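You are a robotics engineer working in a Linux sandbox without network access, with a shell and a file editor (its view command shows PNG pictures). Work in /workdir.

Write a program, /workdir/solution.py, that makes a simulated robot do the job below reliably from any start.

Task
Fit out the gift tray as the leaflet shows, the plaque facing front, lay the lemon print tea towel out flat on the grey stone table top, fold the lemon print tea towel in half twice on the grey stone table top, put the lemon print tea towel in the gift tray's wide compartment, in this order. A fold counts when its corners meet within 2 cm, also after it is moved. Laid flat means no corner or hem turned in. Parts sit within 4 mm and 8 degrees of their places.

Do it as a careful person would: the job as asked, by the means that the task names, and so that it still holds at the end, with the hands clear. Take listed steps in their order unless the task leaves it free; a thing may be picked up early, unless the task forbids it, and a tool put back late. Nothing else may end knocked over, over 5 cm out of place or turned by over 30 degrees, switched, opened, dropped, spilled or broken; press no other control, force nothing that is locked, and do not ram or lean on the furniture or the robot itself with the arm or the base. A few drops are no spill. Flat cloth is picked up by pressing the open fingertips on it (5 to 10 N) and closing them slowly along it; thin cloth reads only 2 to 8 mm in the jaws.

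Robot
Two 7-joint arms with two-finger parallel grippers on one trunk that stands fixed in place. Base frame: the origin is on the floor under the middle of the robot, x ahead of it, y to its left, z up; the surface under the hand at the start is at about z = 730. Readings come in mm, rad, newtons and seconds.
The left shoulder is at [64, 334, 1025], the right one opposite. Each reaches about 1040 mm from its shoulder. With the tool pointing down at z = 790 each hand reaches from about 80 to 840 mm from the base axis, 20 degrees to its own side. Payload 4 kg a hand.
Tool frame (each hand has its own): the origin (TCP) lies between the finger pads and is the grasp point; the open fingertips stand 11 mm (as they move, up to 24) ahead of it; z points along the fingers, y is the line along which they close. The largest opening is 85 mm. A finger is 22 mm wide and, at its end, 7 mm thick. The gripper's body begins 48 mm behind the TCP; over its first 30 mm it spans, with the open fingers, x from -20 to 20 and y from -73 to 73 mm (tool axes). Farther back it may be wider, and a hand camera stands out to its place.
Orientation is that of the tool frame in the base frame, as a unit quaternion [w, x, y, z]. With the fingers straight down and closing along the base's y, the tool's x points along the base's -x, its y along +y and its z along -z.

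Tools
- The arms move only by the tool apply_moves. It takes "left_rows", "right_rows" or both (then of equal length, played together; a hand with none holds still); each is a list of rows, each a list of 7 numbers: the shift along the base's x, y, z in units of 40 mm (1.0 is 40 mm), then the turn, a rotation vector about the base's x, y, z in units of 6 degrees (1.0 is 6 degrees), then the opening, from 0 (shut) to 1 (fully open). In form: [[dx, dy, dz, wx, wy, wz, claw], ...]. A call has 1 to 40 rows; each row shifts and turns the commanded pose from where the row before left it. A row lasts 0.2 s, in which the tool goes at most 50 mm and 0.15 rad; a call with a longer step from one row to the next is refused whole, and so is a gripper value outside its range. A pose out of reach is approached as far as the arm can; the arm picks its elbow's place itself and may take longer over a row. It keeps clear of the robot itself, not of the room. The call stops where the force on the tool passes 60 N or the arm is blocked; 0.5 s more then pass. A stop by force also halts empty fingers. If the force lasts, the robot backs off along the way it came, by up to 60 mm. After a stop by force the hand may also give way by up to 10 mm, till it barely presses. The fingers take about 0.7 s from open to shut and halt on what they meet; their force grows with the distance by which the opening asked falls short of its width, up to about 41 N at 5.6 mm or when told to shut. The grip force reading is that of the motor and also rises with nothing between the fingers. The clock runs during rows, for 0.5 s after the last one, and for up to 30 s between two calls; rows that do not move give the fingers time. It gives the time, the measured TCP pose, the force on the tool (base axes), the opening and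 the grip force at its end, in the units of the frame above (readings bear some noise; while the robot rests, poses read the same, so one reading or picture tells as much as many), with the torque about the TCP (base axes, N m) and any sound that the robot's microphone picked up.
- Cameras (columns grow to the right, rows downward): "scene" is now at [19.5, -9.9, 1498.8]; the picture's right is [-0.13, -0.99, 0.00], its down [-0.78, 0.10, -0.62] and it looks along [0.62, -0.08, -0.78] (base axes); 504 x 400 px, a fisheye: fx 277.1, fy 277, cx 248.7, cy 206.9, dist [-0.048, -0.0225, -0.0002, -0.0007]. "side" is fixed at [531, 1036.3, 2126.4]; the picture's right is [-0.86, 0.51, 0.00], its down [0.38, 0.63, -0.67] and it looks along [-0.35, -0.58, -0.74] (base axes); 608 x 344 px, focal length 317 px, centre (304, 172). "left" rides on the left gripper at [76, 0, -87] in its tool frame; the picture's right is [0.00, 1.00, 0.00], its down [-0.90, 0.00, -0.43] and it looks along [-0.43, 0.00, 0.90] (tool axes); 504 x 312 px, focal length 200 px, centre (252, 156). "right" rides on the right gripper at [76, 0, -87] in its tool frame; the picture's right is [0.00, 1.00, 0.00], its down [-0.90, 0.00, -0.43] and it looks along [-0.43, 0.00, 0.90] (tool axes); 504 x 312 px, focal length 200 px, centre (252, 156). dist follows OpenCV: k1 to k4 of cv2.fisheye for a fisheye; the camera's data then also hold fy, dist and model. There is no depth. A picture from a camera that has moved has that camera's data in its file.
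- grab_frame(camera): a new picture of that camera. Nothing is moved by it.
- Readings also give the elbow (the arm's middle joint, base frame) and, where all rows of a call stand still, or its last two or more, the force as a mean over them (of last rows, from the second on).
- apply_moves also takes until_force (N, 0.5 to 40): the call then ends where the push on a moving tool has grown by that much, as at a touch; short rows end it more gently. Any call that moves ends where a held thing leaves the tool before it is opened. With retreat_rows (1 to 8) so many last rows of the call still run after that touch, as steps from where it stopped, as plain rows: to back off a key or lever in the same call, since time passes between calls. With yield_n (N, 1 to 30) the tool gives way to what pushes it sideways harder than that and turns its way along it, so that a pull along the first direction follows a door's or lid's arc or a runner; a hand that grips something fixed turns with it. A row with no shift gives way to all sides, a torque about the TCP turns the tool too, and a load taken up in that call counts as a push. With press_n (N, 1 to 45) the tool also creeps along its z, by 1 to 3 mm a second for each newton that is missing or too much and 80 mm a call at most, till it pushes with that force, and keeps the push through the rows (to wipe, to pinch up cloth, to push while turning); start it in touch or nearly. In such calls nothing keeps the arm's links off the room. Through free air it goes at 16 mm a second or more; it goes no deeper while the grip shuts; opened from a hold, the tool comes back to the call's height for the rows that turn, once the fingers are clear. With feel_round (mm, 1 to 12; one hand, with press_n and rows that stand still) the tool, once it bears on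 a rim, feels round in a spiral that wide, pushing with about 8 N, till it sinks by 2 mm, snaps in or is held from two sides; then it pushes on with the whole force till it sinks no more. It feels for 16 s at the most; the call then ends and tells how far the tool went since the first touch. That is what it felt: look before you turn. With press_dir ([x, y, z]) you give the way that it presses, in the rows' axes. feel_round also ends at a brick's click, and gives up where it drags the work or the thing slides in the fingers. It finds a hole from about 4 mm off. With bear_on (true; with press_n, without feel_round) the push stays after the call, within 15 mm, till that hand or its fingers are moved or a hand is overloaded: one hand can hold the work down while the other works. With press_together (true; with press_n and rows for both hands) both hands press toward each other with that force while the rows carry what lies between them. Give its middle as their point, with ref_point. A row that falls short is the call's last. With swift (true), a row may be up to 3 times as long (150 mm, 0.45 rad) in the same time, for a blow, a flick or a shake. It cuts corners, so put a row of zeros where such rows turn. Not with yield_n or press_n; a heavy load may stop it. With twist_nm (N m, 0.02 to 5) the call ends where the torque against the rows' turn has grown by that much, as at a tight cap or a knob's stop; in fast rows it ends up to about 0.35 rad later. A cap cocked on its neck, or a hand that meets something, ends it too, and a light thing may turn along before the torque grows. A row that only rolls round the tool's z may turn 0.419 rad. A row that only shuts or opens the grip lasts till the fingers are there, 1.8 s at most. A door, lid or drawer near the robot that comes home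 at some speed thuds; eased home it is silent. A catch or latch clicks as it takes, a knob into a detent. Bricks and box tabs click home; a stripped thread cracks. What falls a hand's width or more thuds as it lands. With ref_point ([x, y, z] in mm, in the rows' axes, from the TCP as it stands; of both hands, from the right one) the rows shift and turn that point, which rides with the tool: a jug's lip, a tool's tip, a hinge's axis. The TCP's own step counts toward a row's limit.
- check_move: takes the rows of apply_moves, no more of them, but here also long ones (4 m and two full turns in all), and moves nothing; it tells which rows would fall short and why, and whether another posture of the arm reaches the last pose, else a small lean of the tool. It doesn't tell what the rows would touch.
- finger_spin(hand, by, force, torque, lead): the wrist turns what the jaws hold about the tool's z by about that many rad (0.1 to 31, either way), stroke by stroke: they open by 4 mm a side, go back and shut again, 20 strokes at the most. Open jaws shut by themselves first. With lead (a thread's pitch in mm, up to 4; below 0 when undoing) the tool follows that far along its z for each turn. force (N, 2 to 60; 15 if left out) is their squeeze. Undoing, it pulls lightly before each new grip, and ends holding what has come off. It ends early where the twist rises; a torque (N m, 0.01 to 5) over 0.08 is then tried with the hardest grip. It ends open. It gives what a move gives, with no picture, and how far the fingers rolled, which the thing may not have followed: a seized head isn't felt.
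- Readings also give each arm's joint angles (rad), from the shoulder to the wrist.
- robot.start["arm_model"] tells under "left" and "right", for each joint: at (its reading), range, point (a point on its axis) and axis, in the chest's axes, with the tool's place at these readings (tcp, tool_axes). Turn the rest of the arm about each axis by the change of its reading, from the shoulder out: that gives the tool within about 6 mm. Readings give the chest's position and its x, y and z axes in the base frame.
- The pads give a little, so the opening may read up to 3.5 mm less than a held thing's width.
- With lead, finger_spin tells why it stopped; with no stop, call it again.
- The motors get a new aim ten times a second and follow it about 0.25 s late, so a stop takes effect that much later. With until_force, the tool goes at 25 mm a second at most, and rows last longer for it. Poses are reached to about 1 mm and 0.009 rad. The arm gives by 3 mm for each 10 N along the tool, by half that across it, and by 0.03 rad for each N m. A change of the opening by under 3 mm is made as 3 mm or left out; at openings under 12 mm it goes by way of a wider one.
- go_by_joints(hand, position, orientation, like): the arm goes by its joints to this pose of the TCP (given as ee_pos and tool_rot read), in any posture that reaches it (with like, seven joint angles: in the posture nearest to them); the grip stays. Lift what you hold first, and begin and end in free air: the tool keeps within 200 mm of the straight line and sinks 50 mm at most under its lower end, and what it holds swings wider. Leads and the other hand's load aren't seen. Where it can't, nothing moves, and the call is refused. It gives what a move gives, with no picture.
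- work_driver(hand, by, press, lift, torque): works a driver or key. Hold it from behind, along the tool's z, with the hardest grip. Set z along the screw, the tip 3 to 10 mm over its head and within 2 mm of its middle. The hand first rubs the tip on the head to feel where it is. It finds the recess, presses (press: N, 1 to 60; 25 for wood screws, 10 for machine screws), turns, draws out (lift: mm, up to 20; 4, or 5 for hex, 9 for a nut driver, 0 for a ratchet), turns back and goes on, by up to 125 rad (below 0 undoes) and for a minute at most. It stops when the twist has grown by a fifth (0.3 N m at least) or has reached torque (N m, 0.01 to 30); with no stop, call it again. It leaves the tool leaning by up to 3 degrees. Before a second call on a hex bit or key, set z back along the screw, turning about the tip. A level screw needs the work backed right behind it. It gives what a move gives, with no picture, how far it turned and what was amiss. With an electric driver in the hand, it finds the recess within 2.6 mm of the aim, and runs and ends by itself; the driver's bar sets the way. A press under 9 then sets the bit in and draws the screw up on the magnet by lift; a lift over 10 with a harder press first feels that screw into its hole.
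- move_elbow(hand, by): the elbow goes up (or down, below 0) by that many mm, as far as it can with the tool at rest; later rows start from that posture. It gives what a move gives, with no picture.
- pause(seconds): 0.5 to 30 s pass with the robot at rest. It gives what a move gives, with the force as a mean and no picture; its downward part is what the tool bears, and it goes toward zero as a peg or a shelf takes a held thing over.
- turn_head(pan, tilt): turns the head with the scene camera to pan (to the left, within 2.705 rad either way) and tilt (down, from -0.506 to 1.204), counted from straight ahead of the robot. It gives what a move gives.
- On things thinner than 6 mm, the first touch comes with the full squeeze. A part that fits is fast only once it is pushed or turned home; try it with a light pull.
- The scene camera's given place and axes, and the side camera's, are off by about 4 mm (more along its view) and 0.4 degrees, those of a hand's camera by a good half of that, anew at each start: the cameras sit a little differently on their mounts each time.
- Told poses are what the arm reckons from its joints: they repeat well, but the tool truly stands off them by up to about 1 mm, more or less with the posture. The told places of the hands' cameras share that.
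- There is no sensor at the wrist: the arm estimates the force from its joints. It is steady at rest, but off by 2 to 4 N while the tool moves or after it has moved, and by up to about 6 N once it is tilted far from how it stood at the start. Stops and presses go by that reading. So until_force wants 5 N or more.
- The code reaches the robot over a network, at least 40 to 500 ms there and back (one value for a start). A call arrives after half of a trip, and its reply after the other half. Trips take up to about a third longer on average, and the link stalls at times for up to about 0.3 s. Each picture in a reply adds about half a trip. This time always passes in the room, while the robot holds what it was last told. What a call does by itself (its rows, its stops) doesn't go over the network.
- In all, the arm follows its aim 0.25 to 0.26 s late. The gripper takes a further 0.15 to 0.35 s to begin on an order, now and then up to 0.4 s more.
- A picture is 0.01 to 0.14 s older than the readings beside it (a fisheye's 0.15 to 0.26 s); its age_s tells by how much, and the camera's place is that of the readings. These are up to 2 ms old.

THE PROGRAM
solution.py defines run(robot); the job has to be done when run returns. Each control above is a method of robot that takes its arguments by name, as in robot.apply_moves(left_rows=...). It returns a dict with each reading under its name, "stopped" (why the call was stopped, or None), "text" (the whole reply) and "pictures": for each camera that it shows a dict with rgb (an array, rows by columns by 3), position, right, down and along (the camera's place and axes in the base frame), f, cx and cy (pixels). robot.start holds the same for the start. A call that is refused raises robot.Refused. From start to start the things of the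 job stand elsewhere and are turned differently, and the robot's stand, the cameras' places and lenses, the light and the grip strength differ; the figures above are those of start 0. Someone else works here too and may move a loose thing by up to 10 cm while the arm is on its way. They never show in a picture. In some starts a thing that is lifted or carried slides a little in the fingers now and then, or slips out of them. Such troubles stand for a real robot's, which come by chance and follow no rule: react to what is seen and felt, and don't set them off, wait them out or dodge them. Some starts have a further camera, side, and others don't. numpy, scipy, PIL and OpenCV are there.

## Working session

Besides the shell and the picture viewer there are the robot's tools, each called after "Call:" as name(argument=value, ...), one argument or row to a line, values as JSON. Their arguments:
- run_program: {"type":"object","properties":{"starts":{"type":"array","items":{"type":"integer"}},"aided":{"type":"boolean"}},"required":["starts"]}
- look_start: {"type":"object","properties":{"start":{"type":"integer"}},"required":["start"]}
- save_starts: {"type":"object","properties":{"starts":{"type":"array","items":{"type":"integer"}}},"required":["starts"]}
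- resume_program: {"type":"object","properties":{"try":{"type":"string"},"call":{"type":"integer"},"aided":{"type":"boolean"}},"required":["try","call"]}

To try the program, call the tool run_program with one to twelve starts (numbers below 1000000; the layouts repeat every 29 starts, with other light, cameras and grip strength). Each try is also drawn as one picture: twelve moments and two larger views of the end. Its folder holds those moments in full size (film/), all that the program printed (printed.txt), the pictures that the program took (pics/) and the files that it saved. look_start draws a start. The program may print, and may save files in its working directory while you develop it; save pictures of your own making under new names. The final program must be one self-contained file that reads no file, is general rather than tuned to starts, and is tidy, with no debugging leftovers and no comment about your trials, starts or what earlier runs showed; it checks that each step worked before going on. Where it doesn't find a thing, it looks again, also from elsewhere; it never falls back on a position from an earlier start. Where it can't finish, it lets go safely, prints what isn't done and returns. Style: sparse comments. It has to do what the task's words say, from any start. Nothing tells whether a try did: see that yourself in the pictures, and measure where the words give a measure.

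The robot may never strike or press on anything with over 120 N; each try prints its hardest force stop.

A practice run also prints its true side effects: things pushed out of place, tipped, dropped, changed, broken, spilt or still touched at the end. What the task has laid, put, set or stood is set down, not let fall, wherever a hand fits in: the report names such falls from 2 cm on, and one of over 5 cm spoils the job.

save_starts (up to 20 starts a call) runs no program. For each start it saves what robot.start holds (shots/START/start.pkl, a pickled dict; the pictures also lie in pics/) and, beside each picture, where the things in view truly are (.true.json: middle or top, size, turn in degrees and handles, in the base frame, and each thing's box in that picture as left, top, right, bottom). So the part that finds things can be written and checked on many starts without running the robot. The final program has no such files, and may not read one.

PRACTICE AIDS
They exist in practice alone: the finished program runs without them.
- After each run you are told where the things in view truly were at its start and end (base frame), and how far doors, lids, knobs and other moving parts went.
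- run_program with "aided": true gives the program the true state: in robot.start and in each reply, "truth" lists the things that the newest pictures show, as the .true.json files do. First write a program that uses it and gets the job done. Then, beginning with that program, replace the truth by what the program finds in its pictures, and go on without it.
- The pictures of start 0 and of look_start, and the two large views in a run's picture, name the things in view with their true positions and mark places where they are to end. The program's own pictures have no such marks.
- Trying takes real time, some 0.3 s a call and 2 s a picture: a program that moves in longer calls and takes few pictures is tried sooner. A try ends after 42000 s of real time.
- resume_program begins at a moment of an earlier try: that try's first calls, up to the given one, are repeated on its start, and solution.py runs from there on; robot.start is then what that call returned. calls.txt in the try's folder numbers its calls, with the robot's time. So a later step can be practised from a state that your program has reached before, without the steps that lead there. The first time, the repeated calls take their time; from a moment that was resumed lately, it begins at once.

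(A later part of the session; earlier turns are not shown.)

```bash
cd /workdir && cat src/u_towel.py; cat x6.py | tail -40
```

```text
PINCH = 53.0
SKEW = 26.0
DOWN = [0, 0, -1]
SIDE = {"left": 1, "right": -1}


def aside(tip, neighbour):
    """The lean that takes a hand away from the other one where they work close together."""
    line = at(neighbour - tip, 0)
    return np.cross(unit(line), UP) * np.radians(np.clip((180 - norm(line)) / 4, 0, 20))


def farthest(way):
    return lambda cloth: cloth.nook(cloth.outline @ way)


class Hold:
    """A way to pinch the towel at a tip: the inner finger stays, the outer one draws the tip toward it."""

    def __init__(self, nook, way, cost, pose, yaw, point, opening):
        self.nook, self.cost, self.pose, self.yaw, self.opening = nook, cost, pose, yaw, opening
        closing = direction(yaw + 90)
        self.slide = opening / 2 * np.clip(2 * closing @ nook.inward, -1, 1)
        self.grasp = point + self.slide * closing
        self.inset = (self.grasp - nook.tip) @ way
        self.quarter = -90 if closing @ nook.inward > 0 else 90


class Clother(Slider):
    """Pinches, carries and lays down cloth."""

    bed = None

    def choose_bed(self):
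        """The strip of table where the spread towel has room, also to be drawn along, and both hands reach it best."""
        a, b = np.meshgrid(np.arange(-260, 261, 10.0), np.linspace(-LONG / 2, LONG / 2, 13), indexing="ij")
        best = (-np.inf,)
        for v in np.arange(-100, 321, 10.0):
            place = self.table.inner([240, v, 0])
            room = self.room(place.out(np.stack([a, b, 0 * a + 2], -1)), ("tray", "board", "leaflet")).min(1)
            last = a[np.argmax((room < 8) | (a[:, 0] > 235)), 0]
            far = place.out([last, LONG / 2, 0]) - self.arm["left"].shoulder
            score = min(room[a[:, 0] < 170].min(), 50) + last / 7 - abs(place.origin[1]) / 20 - max(norm(far[:2]) - 740, 0) / 3
            best = max(best, (score, place.inner([last / 2 - 115, 0, 0]), last / 2 + 115), key=lambda o: o[0])
        self.bed, self.run_out = best[1:]

    def wait(self, h):
        """Holds a hand up beside the bed, over the table."""
        spot = self.bed.out([60, SIDE[h] * 340, 300])
        self.travel(h, *self.holding(h, spot, self.arm[h].azimuth(spot)), self.floor() + 200, JAW)

    def cloth_seen(self, h, target, distance, yaws, whole=True):
        """Looks at the towel from above; from further places too if the whole is wanted and some is not clear."""
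        sheet = Sheet(self.table, (-40, -340), (620, 640), 1.5)
        allowed = (self.room(sheet.points + 2 * UP) > 0) | (self.table.into(sheet.points)[..., 0] < 1)
        pics, cloth = [], None
        for attempt in range(4):
            pics.append(unburnt(self.look(h, target, distance, yaws)))
            try:
                cloth = Cloth(sheet, *sheet.draw(pics, 3), allowed)
            except Trouble:
                target = self.bed.out([0, 220 * (-1) ** attempt, 0])
                continue
            rim = near(cloth.mask, 4) & (cloth.depth < 6)
            hidden = rim & (~cloth.seen | (sheet.glare(cloth.colour) > 1.17) & (attempt == 0))
            if hidden.sum() < 25 or not whole:
                break
            target = self.bed.into(sheet.points[blobs(hidden)[0]].mean(0))
            target = self.bed.out(np.clip(target, [-110, -220, 0], [210, 160, 0]))
        if cloth is None:
            raise Trouble("the towel is not found")
        return cloth

    def view_bed(self, target=None, distance=440.0):
        p, R = self.aim["left"]
        if self.apart({"left": (at(p, max(p[2], self.floor() + 200)), R), "right": self.aim["right"]}) < 25:
            self.wait("right")
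        self.wait("left")
        return self.cloth_seen("right", self.bed.origin if target is None else target, distance, self.bed.yaw + np.array([0, -15, 15]))

    def holding(self, h, tip, yaw, lean=(0, 0, 0), level=False):
        """The pose with the fingertips at a point; level keeps both tips equally high."""
        R = joined(yaw, lean)
        p, R = self.arm[h].eased(tip, R, TIP, R[:, 1] if level else None, 50 if level else 76)
        if not level and tip[2] < self.floor() + 12:
            even = self.holding(h, tip, yaw, R[:, 1] * (R[:, 1] @ lean), True)
            if self.arm[h].strain(*even) < 0.8 and even[1][2, 0] > -0.5:
                return even
        low = p[2] + TIP * R[2, 2] - 11 * abs(R[2, 0]) - 7 * abs(R[2, 1]) - self.floor()
        return p + max(0, -low) * UP, R

    def tip(self, h):
        p, R = self.aim[h]
        return p + TIP * R[:, 2]

    def yaw(self, h):
        return split(self.aim[h][1])[0]

    def pinch_cost(self, h, tip, yaw, opening=PINCH, lean=(0, 0, 0)):
        p, R = self.holding(h, at(tip, self.floor()), yaw, lean, True)
        if R[2, 0] < -0.5:
            return np.inf, (p, R)
        return self.cost(h, p, R, opening, room=15) + 3 * (1 + R[2, 2]), (p, R)

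    def pinch(self, poses, opening=PINCH, slides=None, force=8.0, step=0.0):
        """Pinches the cloth under these poses; gives the least thickness between the jaws.
        With slides, one finger stays where it is; with a step, that one stands so much higher than the other."""
        tracks = {}
        for h, (p, R) in poses.items():
            self.travel(h, p + 28 * UP, R, self.floor() + 130 * (norm(self.pos(h) - p) > 70), opening)
        for h, (p, R) in poses.items():
            self.touch(h, p - 14 * UP)
            tip, slide, rows = at(p, self.aim[h][0][2]) + TIP * R[:, 2], slides[h] if slides else 0, []
            for t in np.linspace(0, 1, int(opening / 4.5) + 1):
                S = R @ turn([1, 0, 0], np.sign(slide) * min(np.degrees(step / ((1 - t) * opening + 7)), 10))
                rows.append((tip - min(1.15 * t, 1) * slide * unit(at(R[:, 1], 0)) - TIP * S[:, 2], S, (1 - t) * opening / JAW))
            tracks[h] = rows[:1] * 2 + rows + rows[-1:] * 2
        self.play(tracks, press_n=force, press_dir=DOWN)
        return min(self.width(h) for h in poses)

    def let_go(self, hands, opening=PINCH, slides=None, rise=90.0):
        """Opens at the table and lifts clear; with slides, it strokes the pinched ridges out as it opens."""
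        even = [h for h in hands if slides and abs(self.aim[h][1][2, 1]) < 0.05]
        if even:
            rows = {h: [(self.aim[h][0] + slid * slides[h] * self.aim[h][1][:, 1], self.aim[h][1], t * opening / JAW)
                        for t, slid in zip((0, 0, 0, 0.33, 0.67, 1, 1, 1), (0, 0, 0, 0, 0.2, 0.5, 0.8, 1))] for h in even}
            self.play(rows, press_n=4, press_dir=DOWN)
        if len(even) < len(hands):
            self.grip([h for h in hands if h not in even], opening, rows=2)
        self.move({h: [(self.aim[h][0] + z * UP, None) for z in (15, rise)] for h in hands}, step=25)

    def posed(self, ways):
        if len(ways) == 1:
            return {h: [self.holding(h, *stop) for stop in way] for h, way in ways.items()}
        return {h: [self.holding(h, tip, yaw, aside(tip, far)) for (tip, yaw), (far, _) in zip(ways[h], ways[other(h)])]
                for h in HANDS}

    def carry(self, ways, step=30.0, **options):
        """Moves fingertips that hold cloth through lists of (point, yaw)."""
        stopped = self.move(self.posed(ways), step=step, **options)
        if min(self.width(h) for h in ways) < 0.4:
            raise Slipped("the towel slips out of the fingers")
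        if stopped and not options:
            raise Trouble("the arms do not get through with the towel: " + stopped)
        return stopped

    def way_cost(self, ways):
        poses = self.posed(ways)
        cost = max(self.cost(h, p, R, 10, room=15) + 1 + R[2, 2] for h in ways for p, R in poses[h])
        if len(ways) > 1 and cost < np.inf:
            gap = min(self.apart(dict(zip(ways, pair))) for pair in zip(*poses.values()))
            cost += np.inf if gap < 25 else max(0, 1 - gap / 60)
        return cost

    def swing(self, h, p, yaw, q, wanted):
        """The turn from one yaw at p toward another at q that the wrist can make."""
        here, there = self.arm[h].azimuth(p), self.arm[h].azimuth(q)
        return np.clip(wrap(wanted - there), -140, 140) - wrap(yaw - here) + there - here

    def drape(self, start, end, hang):
        """(ahead, height) for fingertips that draw what hangs under them over the table till it lies."""
        drag = end - start - hang
        if drag < 0:
            return [(start + 5, hang + 22), (start + 55, hang - 22), (end, 60 - drag)]
        return [(start + 5, hang + 22), (start + 0.8 * drag + 8, hang - 22), (end - 0.5 * hang, 0.48 * hang),
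                (end - 40, 32), (end - 12, 14), (end, 5)]

    def put_down(self):
        """Sets down on the bed whatever cloth a hand still holds."""
        for h in HANDS:
            self.aim[h] = self.pose(h)
        holding = [h for h in HANDS if 0.4 < self.width(h) < 20]
        for h in HANDS:
            if h not in holding:
                self.wait(h)
        if holding:
            span = min(norm(self.tip("left") - self.tip("right")), 300) if len(holding) > 1 else 160
            spots = {h: self.bed.out([-30, SIDE[h] * span / 2, 30]) for h in holding}
            self.move(self.posed({h: [(at(spot, z), self.arm[h].azimuth(spot)) for z in (max(self.tip(h)[2], spot[2] + 150), spot[2])]
                                  for h, spot in spots.items()}), step=30)
            self.let_go(holding)


class Spreader(Clother):
    """Spreads the towel."""

    def holds(self, h, cloth, nook, way, opening=PINCH, margin=4.0):
        """The ways for a hand to pinch at a tip, the best first; the jaws close between this hem's way and the diagonal."""
        inward, found = np.sign(np.cross(way, nook.inward)[2]), []
        for off in (0, -13, 13, -26, 26, 45, 64, -45, -64, 90):
            closing = heading(way) + inward * (SKEW + off)
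            point = cloth.room_for(nook, direction(closing), opening, margin)
            for yaw in (closing + 90, closing - 90) if point is not None else ():
                cost, pose = self.pinch_cost(h, point, yaw, opening)
                hold = Hold(nook, way, cost + abs(off) / 30 + norm(point - nook.tip) / 40, pose, yaw, point, opening)
                first = wrap(yaw - self.arm[h].azimuth(point))
                hold.cost += (first / 140) ** 4 + 1.5 * (hold.quarter * SIDE[h] < 0)
                found.append(hold)
        return sorted((hold for hold in found if hold.cost < np.inf), key=lambda hold: hold.cost)

    def take(self, h, hold):
        """Pinches; where the jaws hold too little it lets go again. Tells whether they hold."""
        if self.pinch({h: hold.pose}, hold.opening, {h: hold.slide}) >= 1.5:
            return True
        self.let_go([h], hold.opening)
        return False

    def take_seen(self, h, target, choose, distance=320.0, yaws=None):
        """Looks, chooses a tip and pinches it, while the other hand may hold the towel."""
        misses = 0
        for attempt in range(4):
            self.solids["arm"] = [spheres(*self.arm[other(h)].balls(*self.pose(other(h)), 10))]
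            try:
                cloth = self.cloth_seen(h, target, distance, yaws, whole=False)
                nook = choose(cloth) if attempt == 0 else cloth.nook_near(nook)
                if nook is None:
                    return None
                hem = max((nook.onward, nook.back), key=lambda way: way @ (self.tip(other(h)) - nook.tip))
                holds = self.holds(h, cloth, nook, hem, PINCH + 7 * misses, 4 + 3 * misses)
            finally:
                del self.solids["arm"]
            if cloth.sheet.sample(ndimage.binary_erosion(cloth.seen, iterations=8), nook.tip) > 0.5:
                if not holds:
                    break
                if self.take(h, holds[0]):
                    return holds[0]
                misses += 1
            target, distance, yaws = nook.tip + 30 * nook.inward, 320.0, None
        raise Trouble("no hold on a corner of the towel")

    def first_hold(self, cloth):
        """A corner if one shows, else a point of the outline far from the middle of the heap."""
        far = np.linalg.norm(cloth.outline - cloth.middle, axis=1)
        nooks = cloth.tips + [cloth.nook_at(k) for k in np.flatnonzero(abs(cloth.bend) < 25)[::12]]
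        worths = [far[nook.index] / 60 + 2 * cloth.hemmed[nook.index] + 4 * nook.true for nook in nooks]
        found = [(hold.cost - worths[k], hold) for k in np.argsort(worths)[::-1][:6] for way in (nooks[k].onward, nooks[k].back)
                 for hold in self.holds("right", cloth, nooks[k], way)[:1]]
        if not found:
            raise Trouble("no hold on the towel")
        return min(found, key=lambda o: o[0])[1]

    def trail(self, hold, height):
        """Hangs the towel from the right hand and draws it to the right; gives the way to its lowest point."""
        a, b = self.bed.out([-60, 195, 0]), self.bed.out([50, -205, 0])
        p, yaw = self.tip("right"), hold.yaw
        swing = self.swing("right", p, yaw, b, heading(a - b) + hold.quarter)
        way = [(p, 260, 0), *[(a, 570, 0.5)] * 5, (a, 520, 0.5), (a + 0.3 * (b - a), 450, 0.6), (b, height, 1)]
        self.carry({"right": [(at(q, self.floor() + z), yaw + t * swing) for q, z, t in way]}, 36)
        return unit(a - b)

    def abreast(self, sense, span, path, holds):
        """The ways of both hands along a path over the bed, away from the robot (sense 1) or toward it."""
        ways = {}
        for h, hold in holds.items():
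            points = [self.bed.out([sense * ahead, SIDE[h] * span / 2, height]) for ahead, height in path]
            wanted = self.bed.yaw - SIDE[h] * (90 + sense * SKEW) + hold.quarter
            middle = self.arm[h].azimuth(self.bed.out([0, SIDE[h] * span / 2, 0]))
            turned = [middle + wrap(wanted - middle) - self.arm[h].azimuth(p) for p in points]
            ways[h] = [(p, self.arm[h].azimuth(p) + np.clip(t, -135, 135)) for p, t in zip(points, turned)]
        return ways

    def rising(self, starts, tops):
        """The ways from the pinches up to the hang; the hands never come farther apart than at either end."""
        ways = {}
        for h in HANDS:
            (p, yaw), (q, wanted) = starts[h], tops[h][0]
            swing = self.swing(h, p, yaw, q, wanted)
            ways[h] = [(at(p + t * (q - p), p[2] + rise * (q[2] - p[2])), yaw + t * swing)
                       for t, rise in ((0, 0.15), (0.3, 0.5), (0.65, 0.75), (0.92, 0.87), (0.98, 0.94), (1, 1))]
        return ways

    def lay(self, holds, length, hang, sense, end):
        """Lifts the towel by both holds, draws it taut between them and lays it down."""
        whole = length - sum(hold.inset for hold in holds.values())
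        span, top = min(norm(at(self.tip("left") - self.tip("right"), 0)), whole), [(10 - self.run_out, hang + 50)]
        self.carry(self.rising({h: (self.tip(h), self.yaw(h)) for h in HANDS}, self.abreast(sense, span, top, holds)))
        if self.carry(self.abreast(sense, whole + 4, top * 3, holds), 10, until_force=7):
            span = norm(self.tip("left") - self.tip("right")) - 5
        else:
            span = whole + 2
        self.carry(self.abreast(sense, span, self.drape(top[0][0], end, hang), holds))

    def open_up(self, cloth):
        """From a heap. The lowest point of the hanging towel is a corner, and hung from that, the opposite one is.
        Laid down by those two, the towel shows the others."""
        hold = self.first_hold(cloth)
        if not self.take("right", hold):
            return
        if not hold.nook.true:
            way = self.trail(hold, 170)
            self.carry({"right": [(at(self.tip("right"), self.floor() + 45), self.yaw("right"))]})
            self.let_go(["right"], 60)
            hold = self.take_seen("right", self.bed.out([-10, 30, 0]), farthest(way))
        way = self.trail(hold, 220)
        holds = {"left": self.take_seen("left", self.bed.out([-35, 90, 0]), farthest(way)), "right": hold}
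        for hold in holds.values():
            hold.inset = (hold.grasp - hold.nook.tip) @ hold.nook.inward
        self.lay(holds, np.hypot(LONG, SHORT), 255, -1, self.run_out - 50)
        self.let_go(["right"], 60)
        holds["left"].inset *= 0.8
        holds["right"] = self.take_seen("right", self.bed.origin, self.next_corner, 440, self.bed.yaw + np.array([0, 15, 30, 60]))
        if holds["right"]:
            self.shake_out(holds, 1)
        else:
            self.let_go(["left"], PINCH, {"left": holds["left"].slide})

    def next_corner(self, cloth):
        """The corner from which a long hem runs to the left hand with nothing lying over it, if there is one."""
        for corner in cloth.corners:
            end, held = cloth.hem(corner, 1)[-1], self.tip("left")
            if norm(corner.tip - held) > SHORT - 15 and norm(end - held) < 175 and unit(end - corner.tip) @ unit(held - end) > 0.6:
                return corner
        return None

    def shake_out(self, holds, sense):
        self.lay(holds, LONG, SHORT - 25, sense, max(self.run_out - 70 - 12 * sense, SHORT / 2 - 35))
        self.let_go(HANDS, PINCH, {h: hold.slide for h, hold in holds.items()})

    def plans(self, cloth):
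        """The ways to hang the towel from a long hem and lay it down anew, the best first."""
        found = []
        for side in cloth.sides():
            line = unit(side.last.tip - side.first.tip) @ self.bed.R[:, 1]
            if abs(line) < 0.6 or side.length < SHORT + 40:
                continue
            sense = int(np.sign(line))
            ends = [(side.last, side.last.back), (side.first, side.first.onward)][::sense]
            options = [self.holds(h, cloth, *end) for h, end in zip(HANDS, ends)]
            if all(options):
                holds = {h: option[0] for h, option in zip(HANDS, options)}
                cost = sum(hold.cost for hold in holds.values()) / 4 - 6 * side.corners - min(side.length, LONG) / 30
                cost += sum(max(cloth.blunt(nook), 3) for nook, _ in ends if nook.true) / 3
                if self.apart({h: holds[h].pose for h in HANDS}) > 30:
                    found.append((cost, holds, sense))
        return sorted(found, key=lambda plan: plan[0])

    def lay_anew(self, holds, sense):
        if not self.take("right", holds["right"]):
            return
        if not self.take("left", holds["left"]):
            nook = holds["left"].nook
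            holds["left"] = self.take_seen("left", nook.tip + 50 * nook.inward, lambda cloth: cloth.nook_near(nook))
        self.shake_out(holds, sense)

    def spread(self, tries=12):
        for attempt in range(tries):
            cloth = self.view_bed()
            if cloth.lies_flat():
                return cloth
            try:
                plans = self.plans(cloth)
                if plans:
                    self.lay_anew(*plans[0][1:])
                else:
                    self.open_up(cloth)
            except Trouble:
                self.put_down()
        raise Trouble("the towel does not come to lie flat")
def probe(g,h,tip,yaw,opening,force,rows,pitch=0,stops=(0.5,1)):
    R=tool(yaw,pitch); p=at(tip,g.floor())+11*abs(R[2,0])*UP-TIP*R[:,2]
    g.travel(h,p+28*UP,R,g.floor()+130*(norm(g.pos(h)-p)>70),opening); g.touch(h,p-14*UP); out=[]; t0=0
    g.play({h:[(at(p,g.aim[h][0][2]),R,opening/JAW)]*4},press_n=force,press_dir=DOWN); g.frame(h); out.append((len(LOG),g.width(h),L(g.force(h)[2])))
    for t1 in stops:
        g.play({h:[(*g.aim[h],(1-t)*opening/JAW) for t in list(np.linspace(t0,t1,int(rows*(t1-t0))+1)[1:])+[t1]*2]},press_n=force,press_dir=DOWN); t0=t1
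        g.frame(h); out.append((len(LOG),g.width(h),L(g.force(h)[2]),g.now[h+'_grasp_force']))
    P('probe',h,opening,force,rows,pitch,out); say(g,'')
def setup(robot):
    g=resumed(robot); sheet=Sheet(g.table,(-40,-340),(620,640),1.5)
    cloth=Cloth(sheet,*sheet.draw([unburnt(g.frame('right'))],3),g.room(sheet.points+2*UP)>0); a,b,c,d=cloth.quad()
    ends=((c+d)/2,(a+b)/2); inward=unit(ends[1]-ends[0]); rims=[cloth.rim(e,w) for e,w in zip(ends,(inward,-inward))]
    say(g,'start'); P(L(g.table.into(rims),0)); return g,cloth,rims,inward
def snaps(g,m=''):
    for h in HANDS: g.frame(h)
    say(g,m)
def both(g,tips,yaws,opening,force,rows,wait=4,half=True):
    po={h:(at(tips[h],g.floor()+TIP),tool(yaws[h])) for h in HANDS[::-1]}
    for h,(p,R) in po.items(): g.travel(h,p+14*UP,R,g.floor()+130*(norm(g.pos(h)-p)>70),opening)
    for h,(p,R) in po.items(): g.touch(h,p-14*UP)
    ts=[0]*wait+list(np.linspace(0,1,rows+1)[1:])+[1]*2; k=wait+rows//2
    for part in (ts[:k],ts[k:]) if half else (ts,):
        g.play({h:[(at(p,g.aim[h][0][2]),R,(1-t)*opening/JAW) for t in part] for h,(p,R) in po.items()},press_n=force,press_dir=DOWN); snaps(g,'pinch')
@guarded
def run(robot):
    g,cloth,rims,inward=setup(robot); tips={'left':rims[0]+22*inward,'right':rims[1]-22*inward}; yaws={'left':heading(-inward),'right':heading(inward)}
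    both(g,tips,yaws,46,8,20)
    hang=137; path=[(-160,hang+55)]+g.drape(-160,hang-80,hang)
    g.carry(g.moving(tips,yaws,0,g.fold_place(),path),24); snaps(g,'laid')
    for o in (12,30): g.grip(HANDS,o,rows=2); snaps(g,'open')
    g.move({h:[(g.aim[h][0]+40*UP,None)] for h in HANDS},step=20); snaps(g,'up'); P(gaps(g))
```

```bash
cd /workdir && cat exp_head.py exp_tray.py exp_towel.py x5.py last.py cz.py tc.py; ls runs | tail -30
```

```text
import time,pickle
LOG=[]; TRUTH={}
_call=Rig.call
OUT=open('out.txt','w')
def P(*a): print(*a,file=OUT,flush=True)
def call(self,name,**a):
    t=time.time(); r=_call(self,name,**a)
    for o in r.get('truth') or []: TRUTH[o['name']]=o
    LOG.append((name,a,{k:v for k,v in r.items() if k!='pictures'},time.time()-t))
    if name=='grab_frame': pickle.dump(LOG,open('log.pkl','wb'))
    odd=[l[:130] for l in r['text'].split('\n') if 'short' in l or ('stopped' in l and 'as was asked' not in l)]
    if odd and name!='check_move': P('  !',len(LOG),odd)
    return r
Rig.call=call
def thing(g,n):
    for o in g.robot.start.get('truth') or []: TRUTH.setdefault(o['name'],o)
    for t in TRUTH.values():
        if n in t['name']: return t
NAMES={'divider':'tray divider','plaque':'gift plaque','candle':'citrus candle','green cup':'green gift cup','yellow cup':'yellow gift cup','blue cup':'blue gift cup'}
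def err(a,b): return np.r_[b.into(a.origin)[:2],wrap(a.yaw-b.yaw)].round(1).tolist() if a is not None else None
def plc(o): return Place(at(o['centre'],730),o['yaw'])
def true_place(g,part):
    o=thing(g,NAMES[part.name]); return Place(o['centre'],o['yaw']-(90 if part is PLAQUE else 0),o['tilt'] if o['tilt']>10 else 0)
def L(v,n=1): return np.round(v,n).tolist()
T0=time.time()
def guarded(f):
    def run(robot):
        try: f(robot)
        except Exception:
            import traceback; P(traceback.format_exc()[-450:])
        pickle.dump(LOG,open('log.pkl','wb'))
    return run
def tdiff(g,part,pl):
    o=thing(g,NAMES[part.name])
    if pl is None or o is None: return None
    d=pl.into(o['centre']) if not part.round else np.array(o['centre'])-pl.origin
    return '%s%s'%(L(d),' tilt%d/%.0f'%(o['tilt'],pl.tilt) if o['tilt']>2 or pl.tilt>2 else '')
def tag(*t): LOG[-1][2]['tag']=tuple((x.origin,x.R) if isinstance(x,Place) else x for x in t)
class TrayDev:
    def take_stock(s,pic,parts):
        LOG[-1][2]['mount']=s.mount; super().take_stock(pic,parts); bad=[p.name for p in parts if p not in s.places or thing(s,NAMES[p.name]) and norm(s.places[p].origin-thing(s,NAMES[p.name])['centre'])>5]
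        if bad: P('stock',bad)
    def plan(s,part):
        c,f=super().plan(part); P(part.name,c.hand[0],'cost %.1f'%c.cost,PITCHES[c.pitch],'w%.0f'%c.across,'seat' if f else 'bench%.0f'%c.target.place.tilt,'c%d'%len(LOG)); return c,f
    def confirmed(s,pic,part,place,*a):
        tag('near',part.name,place); r=super().confirmed(pic,part,place,*a)
        if r is None: f,sc=s.fitted([pic],part,place); P('    unconfirmed %.2f'%sc,L(f.origin-place.origin),'true',tdiff(s,part,place))
        return r
    def sighted(s,c,o):
        r=super().sighted(c,o); P('    see',tdiff(s,c.part,r)); return r
    def insert(s,c):
        n=len(LOG); r=super().insert(c); P('    down',r,L(s.pos('right')[2]-c.end()[0][2]),[k for e in LOG[n:] for k in('press_n','feel_round') if k in e[1]]); return r
    def is_seated(s,part):
        r=super().is_seated(part); tag('after',part.name); o=thing(s,NAMES[part.name])
        P('    seated',r,*((L(plc(thing(s,'wooden gift')).into(o['centre'])-part.seat),o['tilt']) if o else ())); return r
    def peer(s,part,place,eye):
        r=super().peer(part,place,eye); tag('peer',part.name,place,eye); P('    peer %.2f'%r[1],tdiff(s,part,r[0])); return r
    def advance(s,part):
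        try: return super().advance(part)
        except Trouble as e: P('    TROUBLE',str(e)[4:],'c%d'%len(LOG),L(s.table.into(s.pos('right')),0),s.width('right')); raise
def tw(g): return thing(g,'towel')
def cor(g): return np.array(tw(g)['own_corners'])
T0=time.time()
def say(g,m):
    P('%s c=%d t=%.0f r=%.0f'%(m,len(LOG),g.now['time'],time.time()-T0),(g.table.into(cor(g))).round().astype(int).tolist(),tw(g)['lies_open'],g.width('left'),g.width('right'))
def show_cloth(c,extra=()):
    im=np.clip(c.colour*150,0,255).astype(np.uint8)[...,::-1].copy(); im[~c.seen]//=3
    ix=lambda p:tuple(int(v) for v in np.round(c.sheet.index(p)[::-1]))
    for p,h in zip(c.outline,c.hemmed):
        if not h: cv2.circle(im,ix(p),1,(255,0,255),-1)
    for n in c.tips: cv2.circle(im,ix(n.tip),7,(0,0,255) if n.true else (255,255,255),2)
    for p in extra: cv2.drawMarker(im,ix(np.array(p)),(0,0,0),cv2.MARKER_TILTED_CROSS,9,1)
    return im
def calls():
    return len(LOG)
class Dev(TrayDev,Folder):
    n=0; im=None
    def frame(s,c):
        r=super().frame(c); f=lambda p:(p.origin.tolist(),p.yaw)
        if s.bed: LOG[-1][2]['state']=dict(table=f(s.table),tray=f(s.tray),board=f(s.board),leaflet=f(s.leaflet),bed=f(s.bed),run_out=float(s.run_out),mount=s.mount.tolist(),grey={k:v.tolist() for k,v in s.grey.items()})
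        return r
    def save(s):
        k=int(np.clip(s.last.sheet.index(s.last.middle)[1]-204,0,s.im.shape[1]-407)); cv2.imwrite('cloth_%02d.png'%s.n,s.im[:400,k:k+407][::-1,::-1])
    def cloth_seen(s,*a,**k):
        c=super().cloth_seen(*a,**k); s.n+=1; s.last=c; s.im=show_cloth(c,cor(s)); s.save()
        q=c.corners; say(s,'S%d%s a=%.2f n=%d'%(s.n,a[0][0],c.area/LONG/SHORT,len(q))+(' %s %s hem=%.2f'%([round(norm(a.tip-b.tip)) for a,b in zip(q,q[1:]+q[:1])],[round(c.blunt(k)) for k in q],c.hemmed.mean()) if len(q)==4 else ''))
        return c
    def pinch(s,poses,*a,**k):
        for h,pose in poses.items() if s.im is not None else ():
            tip=pose[0]+TIP*pose[1][:,2]; ix=lambda p:tuple(int(v) for v in np.round(s.last.sheet.index(p)[::-1]))
            o=(a[0] if a else PINCH)/2+3
            for e in (o,-o): cv2.line(s.im,ix(tip+e*pose[1][:,1]-11*unit(at(pose[1][:,0],0))),ix(tip+e*pose[1][:,1]+11*unit(at(pose[1][:,0],0))),(255,0,0) if h=='left' else (0,0,0),3)
            s.save()
        w=super().pinch(poses,*a,**k); P('   pinch',*['%s %s/%.0f'%(h,s.width(h),s.now[h+'_grasp_force']) for h in poses]); return w
    def slide(s,name,a,b,*k):
        n=len(LOG); tr=lambda:plc(thing(s,'wooden gift' if name=='tray' else 'cup board')); e0=err(a,tr()); r=super().slide(name,a,b,*k)
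        P('   slid',name,'seen',e0,round(norm(a.origin-b.origin)),round(wrap(b.yaw-a.yaw)),'F',max(round(norm(e[2].get(h+'_contact_force',0))) for e in LOG[n:] for h in HANDS),'MISS'*(r is a)); return r
    def carry(s,ways,*a,**k):
        r=None
        try: r=super().carry(ways,*a,**k); return r
        except Trouble as e: P('   carry failed',e); raise
        finally: P('   carried',[s.width(h) for h in ways],'span %.0f'%norm(s.tip('left')-s.tip('right')) if len(ways)>1 else '','taut' if r else '')
    def shake_out(s,holds,sense):
        P('   shake',{1:'away',-1:'toward'}[sense],[int(holds[h].nook.true) for h in HANDS]); super().shake_out(holds,sense)
    def put_down(s):
        import traceback; P('   put_down',traceback.format_exc().split('\n')[-2][11:]); super().put_down()
def gaps(g):
    c=cor(g); return sorted(round(norm(c[i]-c[j])) for i in range(4) for j in range(i))
class Again:
    def __init__(s,robot):
        s.r=robot; s.start=dict(robot.start); s.start.update(robot.pause(seconds=0.5)); now=dict(s.start); s.start.update(STATE['start']); s.now=now
        s.start['pictures']={'scene':{'position':np.array([20,0,1499.])}}; s.start['truth']=robot.start.get('truth')
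    def __getattr__(s,k): return getattr(s.r,k)
def resumed(robot,cls=Dev):
    r=Again(robot); g=cls(r); g.now.update(r.now); S=STATE
    g.set_table(Place(*S['table'])); g.set_tray(Place(*S['tray'])); g.set_board(Place(*S['board'])); g.leaflet=Place(*S['leaflet'])
    g.solids["leaflet"]=[easel(g.leaflet,(-215,-104,-50),(215,96,270),26)]; g.mount=np.array(S['mount'],float); g.grey={k:np.array(v) for k,v in S['grey'].items()}
    if 'bed' in S:
        g.bed,g.run_out=Place(*S['bed']),S['run_out']
        for p in PARTS: g.note(p,g.seat(p))
    else: g.choose_bed()
    return g
class X(Dev):
    snap=False
    def carry(s,ways,*a,**k):
        if not s.snap: return super().carry(ways,*a,**k)
        w=next(iter(ways.values())); n=max(i for i in range(1,len(w)) if norm(w[i][0]-w[i-1][0])<.01)
        s.gaze(np.mean([x[n][0] for x in ways.values()],0)-100*UP)
        super().carry({h:x[:n-2] for h,x in ways.items()},*a,**k); s.frame('scene'); say(s,'HANG')
        r=super().carry({h:x[n:] for h,x in ways.items()},*a,**k); s.frame('scene'); s.frame('right'); say(s,'LAID'); return r
    def pinch(s,poses,*a,**k):
        r=super().pinch(poses,*a,**k)
        if s.snap>1:
            for h in poses: s.frame(h)
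            P('   SNAP',a[0],k,len(LOG))
        return r
@guarded
def run(robot):
    g=X(robot); v=int(abs(robot.start['left_ee_pos'][0])*10+abs(robot.start['right_ee_pos'][1])*10)
    try: g.fit_out()
    except Trouble as e: P('TRAY FAILED',e); g.clear_hands()
    P('DONE t',g.now['time'],'real %.0f'%(time.time()-T0)); P('TOWEL'); home=g.board
    g.shift_board(g.table.inner([625,g.table.into(home.origin)[1],0],-90)); g.choose_bed(); t0=g.now['time']
    while True:
        cloth=g.view_bed()
        if cloth.lies_flat() or time.time()-T0>3400: break
        try:
            plans=g.plans(cloth)
            if plans: g.lay_anew(*plans[0][1:])
            elif time.time()-T0>2900: break
            else: P('  open'); g.open_up(cloth)
        except Trouble: g.put_down()
    P('SPREAD',cloth.lies_flat(),round(g.now['time']-t0))
    tray=g.tray
    if cloth.area<0.85*LONG*SHORT:
        g.shift_tray(g.serving_place()); g.shift_tray(tray); return
    g.snap=1
    g.first_fold(cloth); cloth=g.view_bed(g.fold_place().origin,380); P('FOLD1',cloth.box()[1].round(),gaps(g))
    g.snap=2
    g.second_fold(cloth,[(74,46,85,60),(46,74,85,60)][v%2]); cloth=g.view_bed(g.fold_place().origin,300); P('FOLD2',cloth.box()[1].round(),gaps(g))
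    A,G,B=dict(tries=((66,4.5),(66,4.5),(55,0))),dict(tries=((55,0),(55,0),(66,4.5))),dict(depth=32.,tries=((38,4.5),(27,0)))
    order=[(A,G),(G,A),(B,A)][v//2%3]; path=lambda hang:[(-160,hang+55)]+g.drape(-160,hang-80,hang)
    if time.time()-T0<4000:
        try: r=g.move_pack(cloth,[g.fold_place()],path,**order[0])
        except Trouble: g.put_down(); r=None
        cloth=g.view_bed(g.fold_place().origin,300); P('RELAY',r,cloth.box()[1].round(),gaps(g))
    else: order=order[::-1]
    g.shift_tray(g.serving_place()); cloth=g.view_bed(g.fold_place().origin,300)
    r=g.put_in_tray(cloth,**order[1]); g.wait('left')
    g.look('right',g.tray.out([-46,0,0]),300); say(g,'END'); P('TRAY',r,gaps(g))
    g.shift_tray(tray); g.shift_board(home); say(g,'HOME')
"""last.py [cols scale]: log and fingertip zooms of the newest run"""
import sys,glob,cv2,os,subprocess
from mont import mont
d=sorted(glob.glob('runs/0*'))[-1]; print(d,subprocess.getoutput('date +%H:%M')); print(''.join(l[:170].rstrip().replace(', ',',')+'\n' for l in open(d+'/out.txt')))
fs=sorted([f for f in glob.glob(d+'/pics/*.png') if not os.path.basename(f).startswith('000')],key=lambda f:int(os.path.basename(f).split('_')[0]))[int(sys.argv[3]) if len(sys.argv)>3 else 1:]
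sc=float(sys.argv[2]); crop=lambda f:cv2.imread(f)[115:285,142:362] if 'scene' in f else cv2.imread(f)[100:270,142:362]
cv2.imwrite('v/a.png',mont([cv2.resize(crop(f),None,fx=sc,fy=sc,interpolation=cv2.INTER_CUBIC) for f in fs],int(sys.argv[1]),[os.path.basename(f)[:5] for f in fs]))
"""cz.py RUN cols scale start:call,call : zoom on the fingertips in the last picture at or before these calls"""
import sys
from lib import *
ims=[];lab=[]; sc=float(sys.argv[3])
for a in sys.argv[4:]:
    s,sel=a.split(':'); d=glob.glob(f'runs/{sys.argv[1]}_start{s}*')[0]; L=pickle.load(open(d+'/log.pkl','rb'))
    fs=sorted([f for f in glob.glob(d+'/pics/*.png') if not os.path.basename(f).startswith('000')],key=lambda f:int(os.path.basename(f).split('_')[0]))
    idx=np.array([i+1 for i,e in enumerate(L) if e[0]=='grab_frame']); fs=fs[-len(idx):]
    for c in eval('['+sel+']'):
        j=np.flatnonzero(idx<=c)[-1]; ims.append(cv2.resize(cv2.imread(fs[j])[120:290,142:362],None,fx=sc,fy=sc,interpolation=cv2.INTER_CUBIC)); lab.append(f'{s}/c{idx[j]} {fs[j].split("_")[-1][0]}')
cv2.imwrite('v/a.png',mont(ims,int(sys.argv[2]),lab))
import pickle,sys,glob
from lib import *
d=glob.glob('runs/'+sys.argv[1]+'*')[0]; L=pickle.load(open(d+'/log.pkl','rb'))
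st=[e[2]['state'] for e in L if 'state' in e[2]][0]; T=Place(*st['table']); print('run_out',st['run_out'],T.into(st['bed'][0]).round())
def tip(r,h):
    w,x,y,z=r[h+'_tool_rot']; return T.into(np.array(r[h+'_ee_pos'])+23*Rotation.from_quat([x,y,z,w]).as_matrix()[:,2])
f=lambda p:'%d,%d,%d'%tuple(np.round(p))
for sel in sys.argv[2:]:
  a,b=map(int,sel.split('-'))
  for i,(n,A,r,t) in enumerate(L[a-1:b],a):
    o=[o for o in r.get('truth') or [] if 'towel' in o['name']]
    if n=='apply_moves' and o: print(i,r['time'],'L',f(tip(r,'left')),'R',f(tip(r,'right')),'|',*[f(p) for p in T.into(o[0]['own_corners'])],[k[:5] for k in A if 'rows' not in k])
018_start10
019_start10
020_start10
021_start10
022_start58
022_start59
022_start61
022_start62
022_start64
022_start65
022_start66
022_start69
022_start71
022_start76
022_start80
022_start86
023_start101
023_start102
023_start103
023_start106
023_start108
023_start111
023_start114
023_start89
023_start92
023_start96
023_start97
023_start99
024_start66
025_start66
```

View /workdir/start0/pics/000_scene.png

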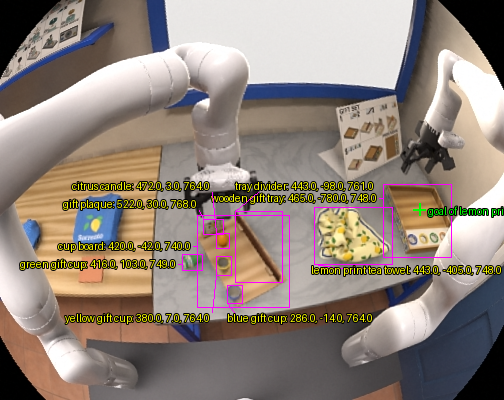

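```bash
cd /workdir && cat runs/024_start66/out.txt runs/025_start66/out.txt; ls runs/024_start66 runs/024_start66/pics; tail -12 runs/024_start66/solution.py 2>/dev/null
```

```text
start c=1 t=614 r=1788 [[400, -48, 2], [395, -48, 1], [81, -48, 1], [86, -50, 4]] 0.51 84.8 85.2
[[195.0, 170.0, 0.0], [194.0, -60.0, 0.0]]
probe right 46 8 30 0 [(5, 46.4, 7.3), (7, 21.6, 8.3, 1.9), (9, 2.0, 8.0, 41.7)]
 c=9 t=637 r=1903 [[371, -75, 3], [379, -66, 1], [102, -64, 1], [109, -64, 5]] 0.48 84.8 2.0
probe left 46 8 30 0 [(13, 46.0, 7.6), (15, 20.8, 7.2, 0.0), (17, 3.6, 7.2, 42.0)]
 c=17 t=657 r=2048 [[372, -64, 3], [380, -54, 1], [100, -57, 1], [106, -59, 5]] 0.45 3.6 2.0
start c=1 t=614 r=3 [[400, -48, 2], [395, -48, 1], [81, -48, 1], [86, -50, 4]] 0.51 84.8 85.2
[[195.0, 170.0, 0.0], [194.0, -60.0, 0.0]]
pinch c=8 t=631 r=83 [[390, -51, 3], [388, -50, 1], [90, -49, 1], [101, -51, 4]] 0.48 21.6 23.2
pinch c=11 t=636 r=143 [[366, -59, 2], [387, -42, 1], [88, -45, 1], [96, -46, 4]] 0.45 4.4 8.0
   carried [4.8, 8.4] span 186 
laid c=15 t=647 r=258 [[155, 26, 1], [168, 75, 1], [104, 201, 12], [197, 43, 5]] 0.3 4.8 8.4
open c=18 t=651 r=298 [[155, 28, 1], [168, 75, 1], [103, 202, 12], [193, 48, 4]] 0.3 12.0 10.8
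open c=21 t=653 r=314 [[154, 30, 1], [165, 77, 1], [97, 203, 12], [184, 49, 3]] 0.29 29.6 30.0
up c=24 t=654 r=325 [[154, 30, 1], [165, 77, 1], [97, 203, 12], [187, 47, 5]] 0.3 29.6 30.0
[37, 37, 48, 144, 180, 183]
runs/024_start66:
calls.txt
film
film.png
log.pkl
out.txt
pics
printed.txt
solution.py

runs/024_start66/pics:
343_right.json
343_right.png
345_right.json
345_right.png
349_right.json
349_right.png
352_right.json
352_right.png
354_right.json
354_right.png
358_left.json
358_left.png
360_left.json
360_left.png
362_left.json
362_left.png
        g.frame(h); out.append((len(LOG),g.width(h),L(g.force(h)[2]),g.now[h+'_grasp_force']))
    P('probe',h,opening,force,rows,pitch,out); say(g,'')
def setup(robot):
    g=resumed(robot); sheet=Sheet(g.table,(-40,-340),(620,640),1.5)
    cloth=Cloth(sheet,*sheet.draw([unburnt(g.frame('right'))],3),g.room(sheet.points+2*UP)>0); a,b,c,d=cloth.quad()
    ends=((c+d)/2,(a+b)/2); inward=unit(ends[1]-ends[0]); rims=[cloth.rim(e,w) for e,w in zip(ends,(inward,-inward))]
    say(g,'start'); P(L(g.table.into(rims),0)); return g,cloth,rims,inward
@guarded
def run(robot):
    g,cloth,rims,inward=setup(robot)
    probe(g,'right',rims[1]-22*inward,heading(inward),46,8,30)
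    probe(g,'left',rims[0]+22*inward,heading(-inward),46,8,30)
```

```bash
cd /workdir && ls -la sim keep old | head -60; nproc; free -g | head -2; which gcc g++ cc clang; python -c "import numba" 2>&1 | tail -1; head -40 sim/*.py | head -80
```

```text
keep:
total 56
drwxr-xr-x 14 agent agent 4096 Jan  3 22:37 .
drwxr-xr-x 13 agent agent 4096 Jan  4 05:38 ..
drwxr-xr-x  2 agent agent 4096 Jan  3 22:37 012_start0
drwxr-xr-x  2 agent agent 4096 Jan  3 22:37 012_start1
drwxr-xr-x  2 agent agent 4096 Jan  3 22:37 012_start10
drwxr-xr-x  2 agent agent 4096 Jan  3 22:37 012_start11
drwxr-xr-x  2 agent agent 4096 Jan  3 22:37 012_start12
drwxr-xr-x  2 agent agent 4096 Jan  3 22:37 012_start17
drwxr-xr-x  2 agent agent 4096 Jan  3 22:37 012_start19
drwxr-xr-x  2 agent agent 4096 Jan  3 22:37 012_start22
drwxr-xr-x  2 agent agent 4096 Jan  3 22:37 012_start27
drwxr-xr-x  2 agent agent 4096 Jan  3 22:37 012_start3
drwxr-xr-x  2 agent agent 4096 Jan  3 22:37 012_start4
drwxr-xr-x  2 agent agent 4096 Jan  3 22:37 012_start7

old:
total 128
drwxr-xr-x  2 agent agent  4096 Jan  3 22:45 .
drwxr-xr-x 13 agent agent  4096 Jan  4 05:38 ..
-rw-r--r--  1 agent agent 63412 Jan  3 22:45 solution_012.py
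-rw-r--r--  1 agent agent 10717 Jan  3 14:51 t_cloth_v2.py
-rw-r--r--  1 agent agent 18047 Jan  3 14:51 u_towel_v2.py
-rw-r--r--  1 agent agent 18800 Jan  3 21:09 u_towel_v3.py
-rw-r--r--  1 agent agent  2337 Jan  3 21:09 v_fold_v3.py

sim:
total 108
drwxr-xr-x  2 agent agent  4096 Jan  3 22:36 .
drwxr-xr-x 13 agent agent  4096 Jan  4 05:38 ..
-rw-r--r--  1 agent agent   965 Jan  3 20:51 MUJOCO_LOG.TXT
-rw-r--r--  1 agent agent   442 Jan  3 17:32 a1.py
-rw-r--r--  1 agent agent   729 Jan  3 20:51 a2.py
-rw-r--r--  1 agent agent   617 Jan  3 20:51 a3.py
-rw-r--r--  1 agent agent   516 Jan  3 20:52 a4.py
-rw-r--r--  1 agent agent   356 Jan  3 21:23 a5.py
-rw-r--r--  1 agent agent   188 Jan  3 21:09 b1.py
-rw-r--r--  1 agent agent   498 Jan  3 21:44 b2.py
-rw-r--r--  1 agent agent   705 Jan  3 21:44 b3.py
-rw-r--r--  1 agent agent   934 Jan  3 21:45 b4.py
-rw-r--r--  1 agent agent   908 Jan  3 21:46 b5.py
-rw-r--r--  1 agent agent   832 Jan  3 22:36 b6.py
-rw-r--r--  1 agent agent  1044 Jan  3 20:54 e1.py
-rw-r--r--  1 agent agent  1861 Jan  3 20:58 e2.py
-rw-r--r--  1 agent agent   760 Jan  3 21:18 e3.py
-rw-r--r--  1 agent agent  1064 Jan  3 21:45 e4.py
-rw-r--r--  1 agent agent  1854 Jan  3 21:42 h.py
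-rw-r--r--  1 agent agent 16780 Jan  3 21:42 own.py
-rw-r--r--  1 agent agent  1294 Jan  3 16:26 sp.py
-rw-r--r--  1 agent agent   384 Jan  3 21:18 vi.py
-rw-r--r--  1 agent agent   308 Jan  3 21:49 x.py
2
               total        used        free      shared  buff/cache   available
Mem:               3           0           3           0           0           3
ModuleNotFoundError: No module named 'numba'
==> sim/a1.py <==
from own import *
ims=[]
for k,young in enumerate((5e3,2e4,8e4)):
  for seed in (0,1):
    b=Bot(4,young=young,seed=seed); t=time.time(); b.heap(); print(young,round(time.time()-t,1),b.area().round(2),(b.X()[:,2].max()-730).round(),(b.X()[:,2].min()-730).round(1),b.d.ncon,np.percentile(np.abs(b.d.qvel[b.v0:]),97).round(4))
    t=time.time(); ims.append(b.top()); 
print(time.time()-t)
cv2.imwrite('/workdir/v/a.png',lib.mont(ims,6,['']*6))

==> sim/a2.py <==
import own,sys
from own import *
m0=own.model
for name,f in (('edge default',lambda s:s.replace('damping="0.001" solref="0.004 1" solimp="0.99 0.999 0.001"','damping="0.001" solref="0.004 1"')),
  ('edge nodamp',lambda s:s.replace('damping="0.001" solref="0.004 1" solimp="0.99 0.999 0.001"','solref="0.005 1"')),
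  ('all default',lambda s:s.replace('damping="0.001" ','').replace('solimp="0.99 0.999 0.001"','').replace('0.004 1','0.005 1'))):
    own.model=lambda *a,**k:f(m0(*a,**k))
    b=Bot(4); t=time.time()
    for k in range(20): b.tick()
    print(name,round(time.time()-t,2),b.d.ncon,b.X()[:,2].min().round(2),b.X()[:,2].max().round(2),np.abs(b.d.qvel[b.v0:]).max(),np.abs(b.d.qvel[:b.v0]).max(),b.d.solver_niter[:3])

==> sim/a3.py <==
from h import *
def job(young):
    b,g=make(young=young); b.flat(220,10); b.rec=[0,.1]; t=time.time()
    c=g.survey(); pl=[p for p in g.plans(c) if p[4]==-1 and p[3] is g.wide][0]
    try: g.shake_out(*pl[1:])
    except Trouble as e: print(e)
    print(young,round(time.time()-t),round(b.cpu),round(b.t),b.area().round(2),b.flipped(),[ (r['left_gripper_width'],r['right_gripper_width']) for n,a,r,_ in LOG if 'press_n' in a]); LOG.clear()
    return strip(b,(230,0,120),(330,-900,450),6,520,(220,260),t0=b.film[-1][0]-9.5,t1=b.film[-1][0]-5)+[b.top(size=(220,260))]
save(sum(pool(job,[8e4,2.5e5,6e5,1.5e6]),[]),7)

==> sim/a4.py <==
from h import *
def job(young):
    b,g=make(young=young); b.flat(220,10); b.rec=[0,.1]; t=time.time()
    c=g.survey(); pl=[p for p in g.plans(c) if p[4]==-1 and p[3] is g.wide][0]; hd=pl[1]['right']
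    g.pinch('right',hd.pose,hd.opening,hd.slide); q=b.table.into(hd.point); t1=b.t; print(g.width('right'),b.F['right'].round(1),b.d.ncon)
    g.go('right',g.pos('right')+[0,0,60]); print(g.width('right'))
    return strip(b,q+[0,0,15],q+[-200,-40,70],8,500,(200,220),t0=t1-3.2)
save(sum(pool(job,[8e4,6e5]),[]),8)

==> sim/a5.py <==
from h import *
L=sorted(LEAF)
def job(seed):
    class X(Dev):
        def lay(s,*a): b.rec=[0,.1]; super().lay(*a); raise Trouble()
    b,g=make(L[seed],X,heap=True,**phys(seed)); print(phys(seed))
    try: g.open_up(g.survey())
    except Trouble: pass
    return strip(b,(230,0,150),(-400,-500,550),8,330,(200,230))
save(sum(pool(job,[1,5,3,2]),[]),8)

==> sim/b1.py <==
from h import *
for s in range(29):
    t=time.time(); b,g=make(s); print(s,g.table.into(g.bed.origin)[:2].round(),round(g.bed.yaw-g.table.yaw),g.run_out,round(time.time()-t,1),end=' | ')

==> sim/b2.py <==
from h import *
for s in sorted(LEAF):
    b,g=make(s); out=[]
    try:
        tips={h:g.bed.out([0,SIDE[h]*210,0]) for h in HANDS}; c,p,w,lay=g.fold_plan(tips,g.first_lays(),160,50); out+=[round(c,1),round(wrap(lay.yaw-g.bed.yaw-180))]
        tips={h:lay.out([-55+SIDE[h]*64,0,0]) for h in HANDS}; c,p,w,lay=g.fold_plan(tips,g.second_lays(),225,60); out+=[round(c,1)]+[round(np.degrees(norm(split(p[h][1][1])[1]))) for h in HANDS]
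    except Trouble: out.append('X')
    print(s,*out,end=' | ')

==> sim/b3.py <==
from h import *
for s in (1,4,17,11):
    b,g=make(s); tips={h:g.bed.out([0,SIDE[h]*210,0]) for h in HANDS}
    print(s,[[round(g.pinch_cost(h,tips[h],g.bed.yaw+90+k,50)[0],1) for k in (0,180)] for h in HANDS])
    for yaw in (60,-120):
      lay=Place(g.bed.out([25,75,0])+55*direction(g.bed.yaw+yaw),g.bed.yaw+yaw)
      for pair in ((180,180),(180,0)):
        P_=g.posed(g.fold_ways(tips,dict(zip(HANDS,g.bed.yaw+90+np.array(pair))),lay,135)); k=[0,3,5,8,17,18,19,21]
        print('  ',yaw,pair,*[h[0]+str([round(float(g.arm[h].strain(*P_[h][i])),1) for i in k])+str(round(min(g.clearance(h,*p,10) for p in P_[h]))) for h in HANDS],round(min(g.apart(dict(zip(HANDS,q))) for q in zip(*P_.values()))))which: no gcc in (/usr/local/sbin:/usr/local/bin:/usr/sbin:/usr/bin:/sbin:/bin)
which: no g++ in (/usr/local/sbin:/usr/local/bin:/usr/sbin:/usr/bin:/sbin:/bin)
which: no cc in (/usr/local/sbin:/usr/local/bin:/usr/sbin:/usr/bin:/sbin:/bin)
which: no clang in (/usr/local/sbin:/usr/local/bin:/usr/sbin:/usr/bin:/sbin:/bin)
```

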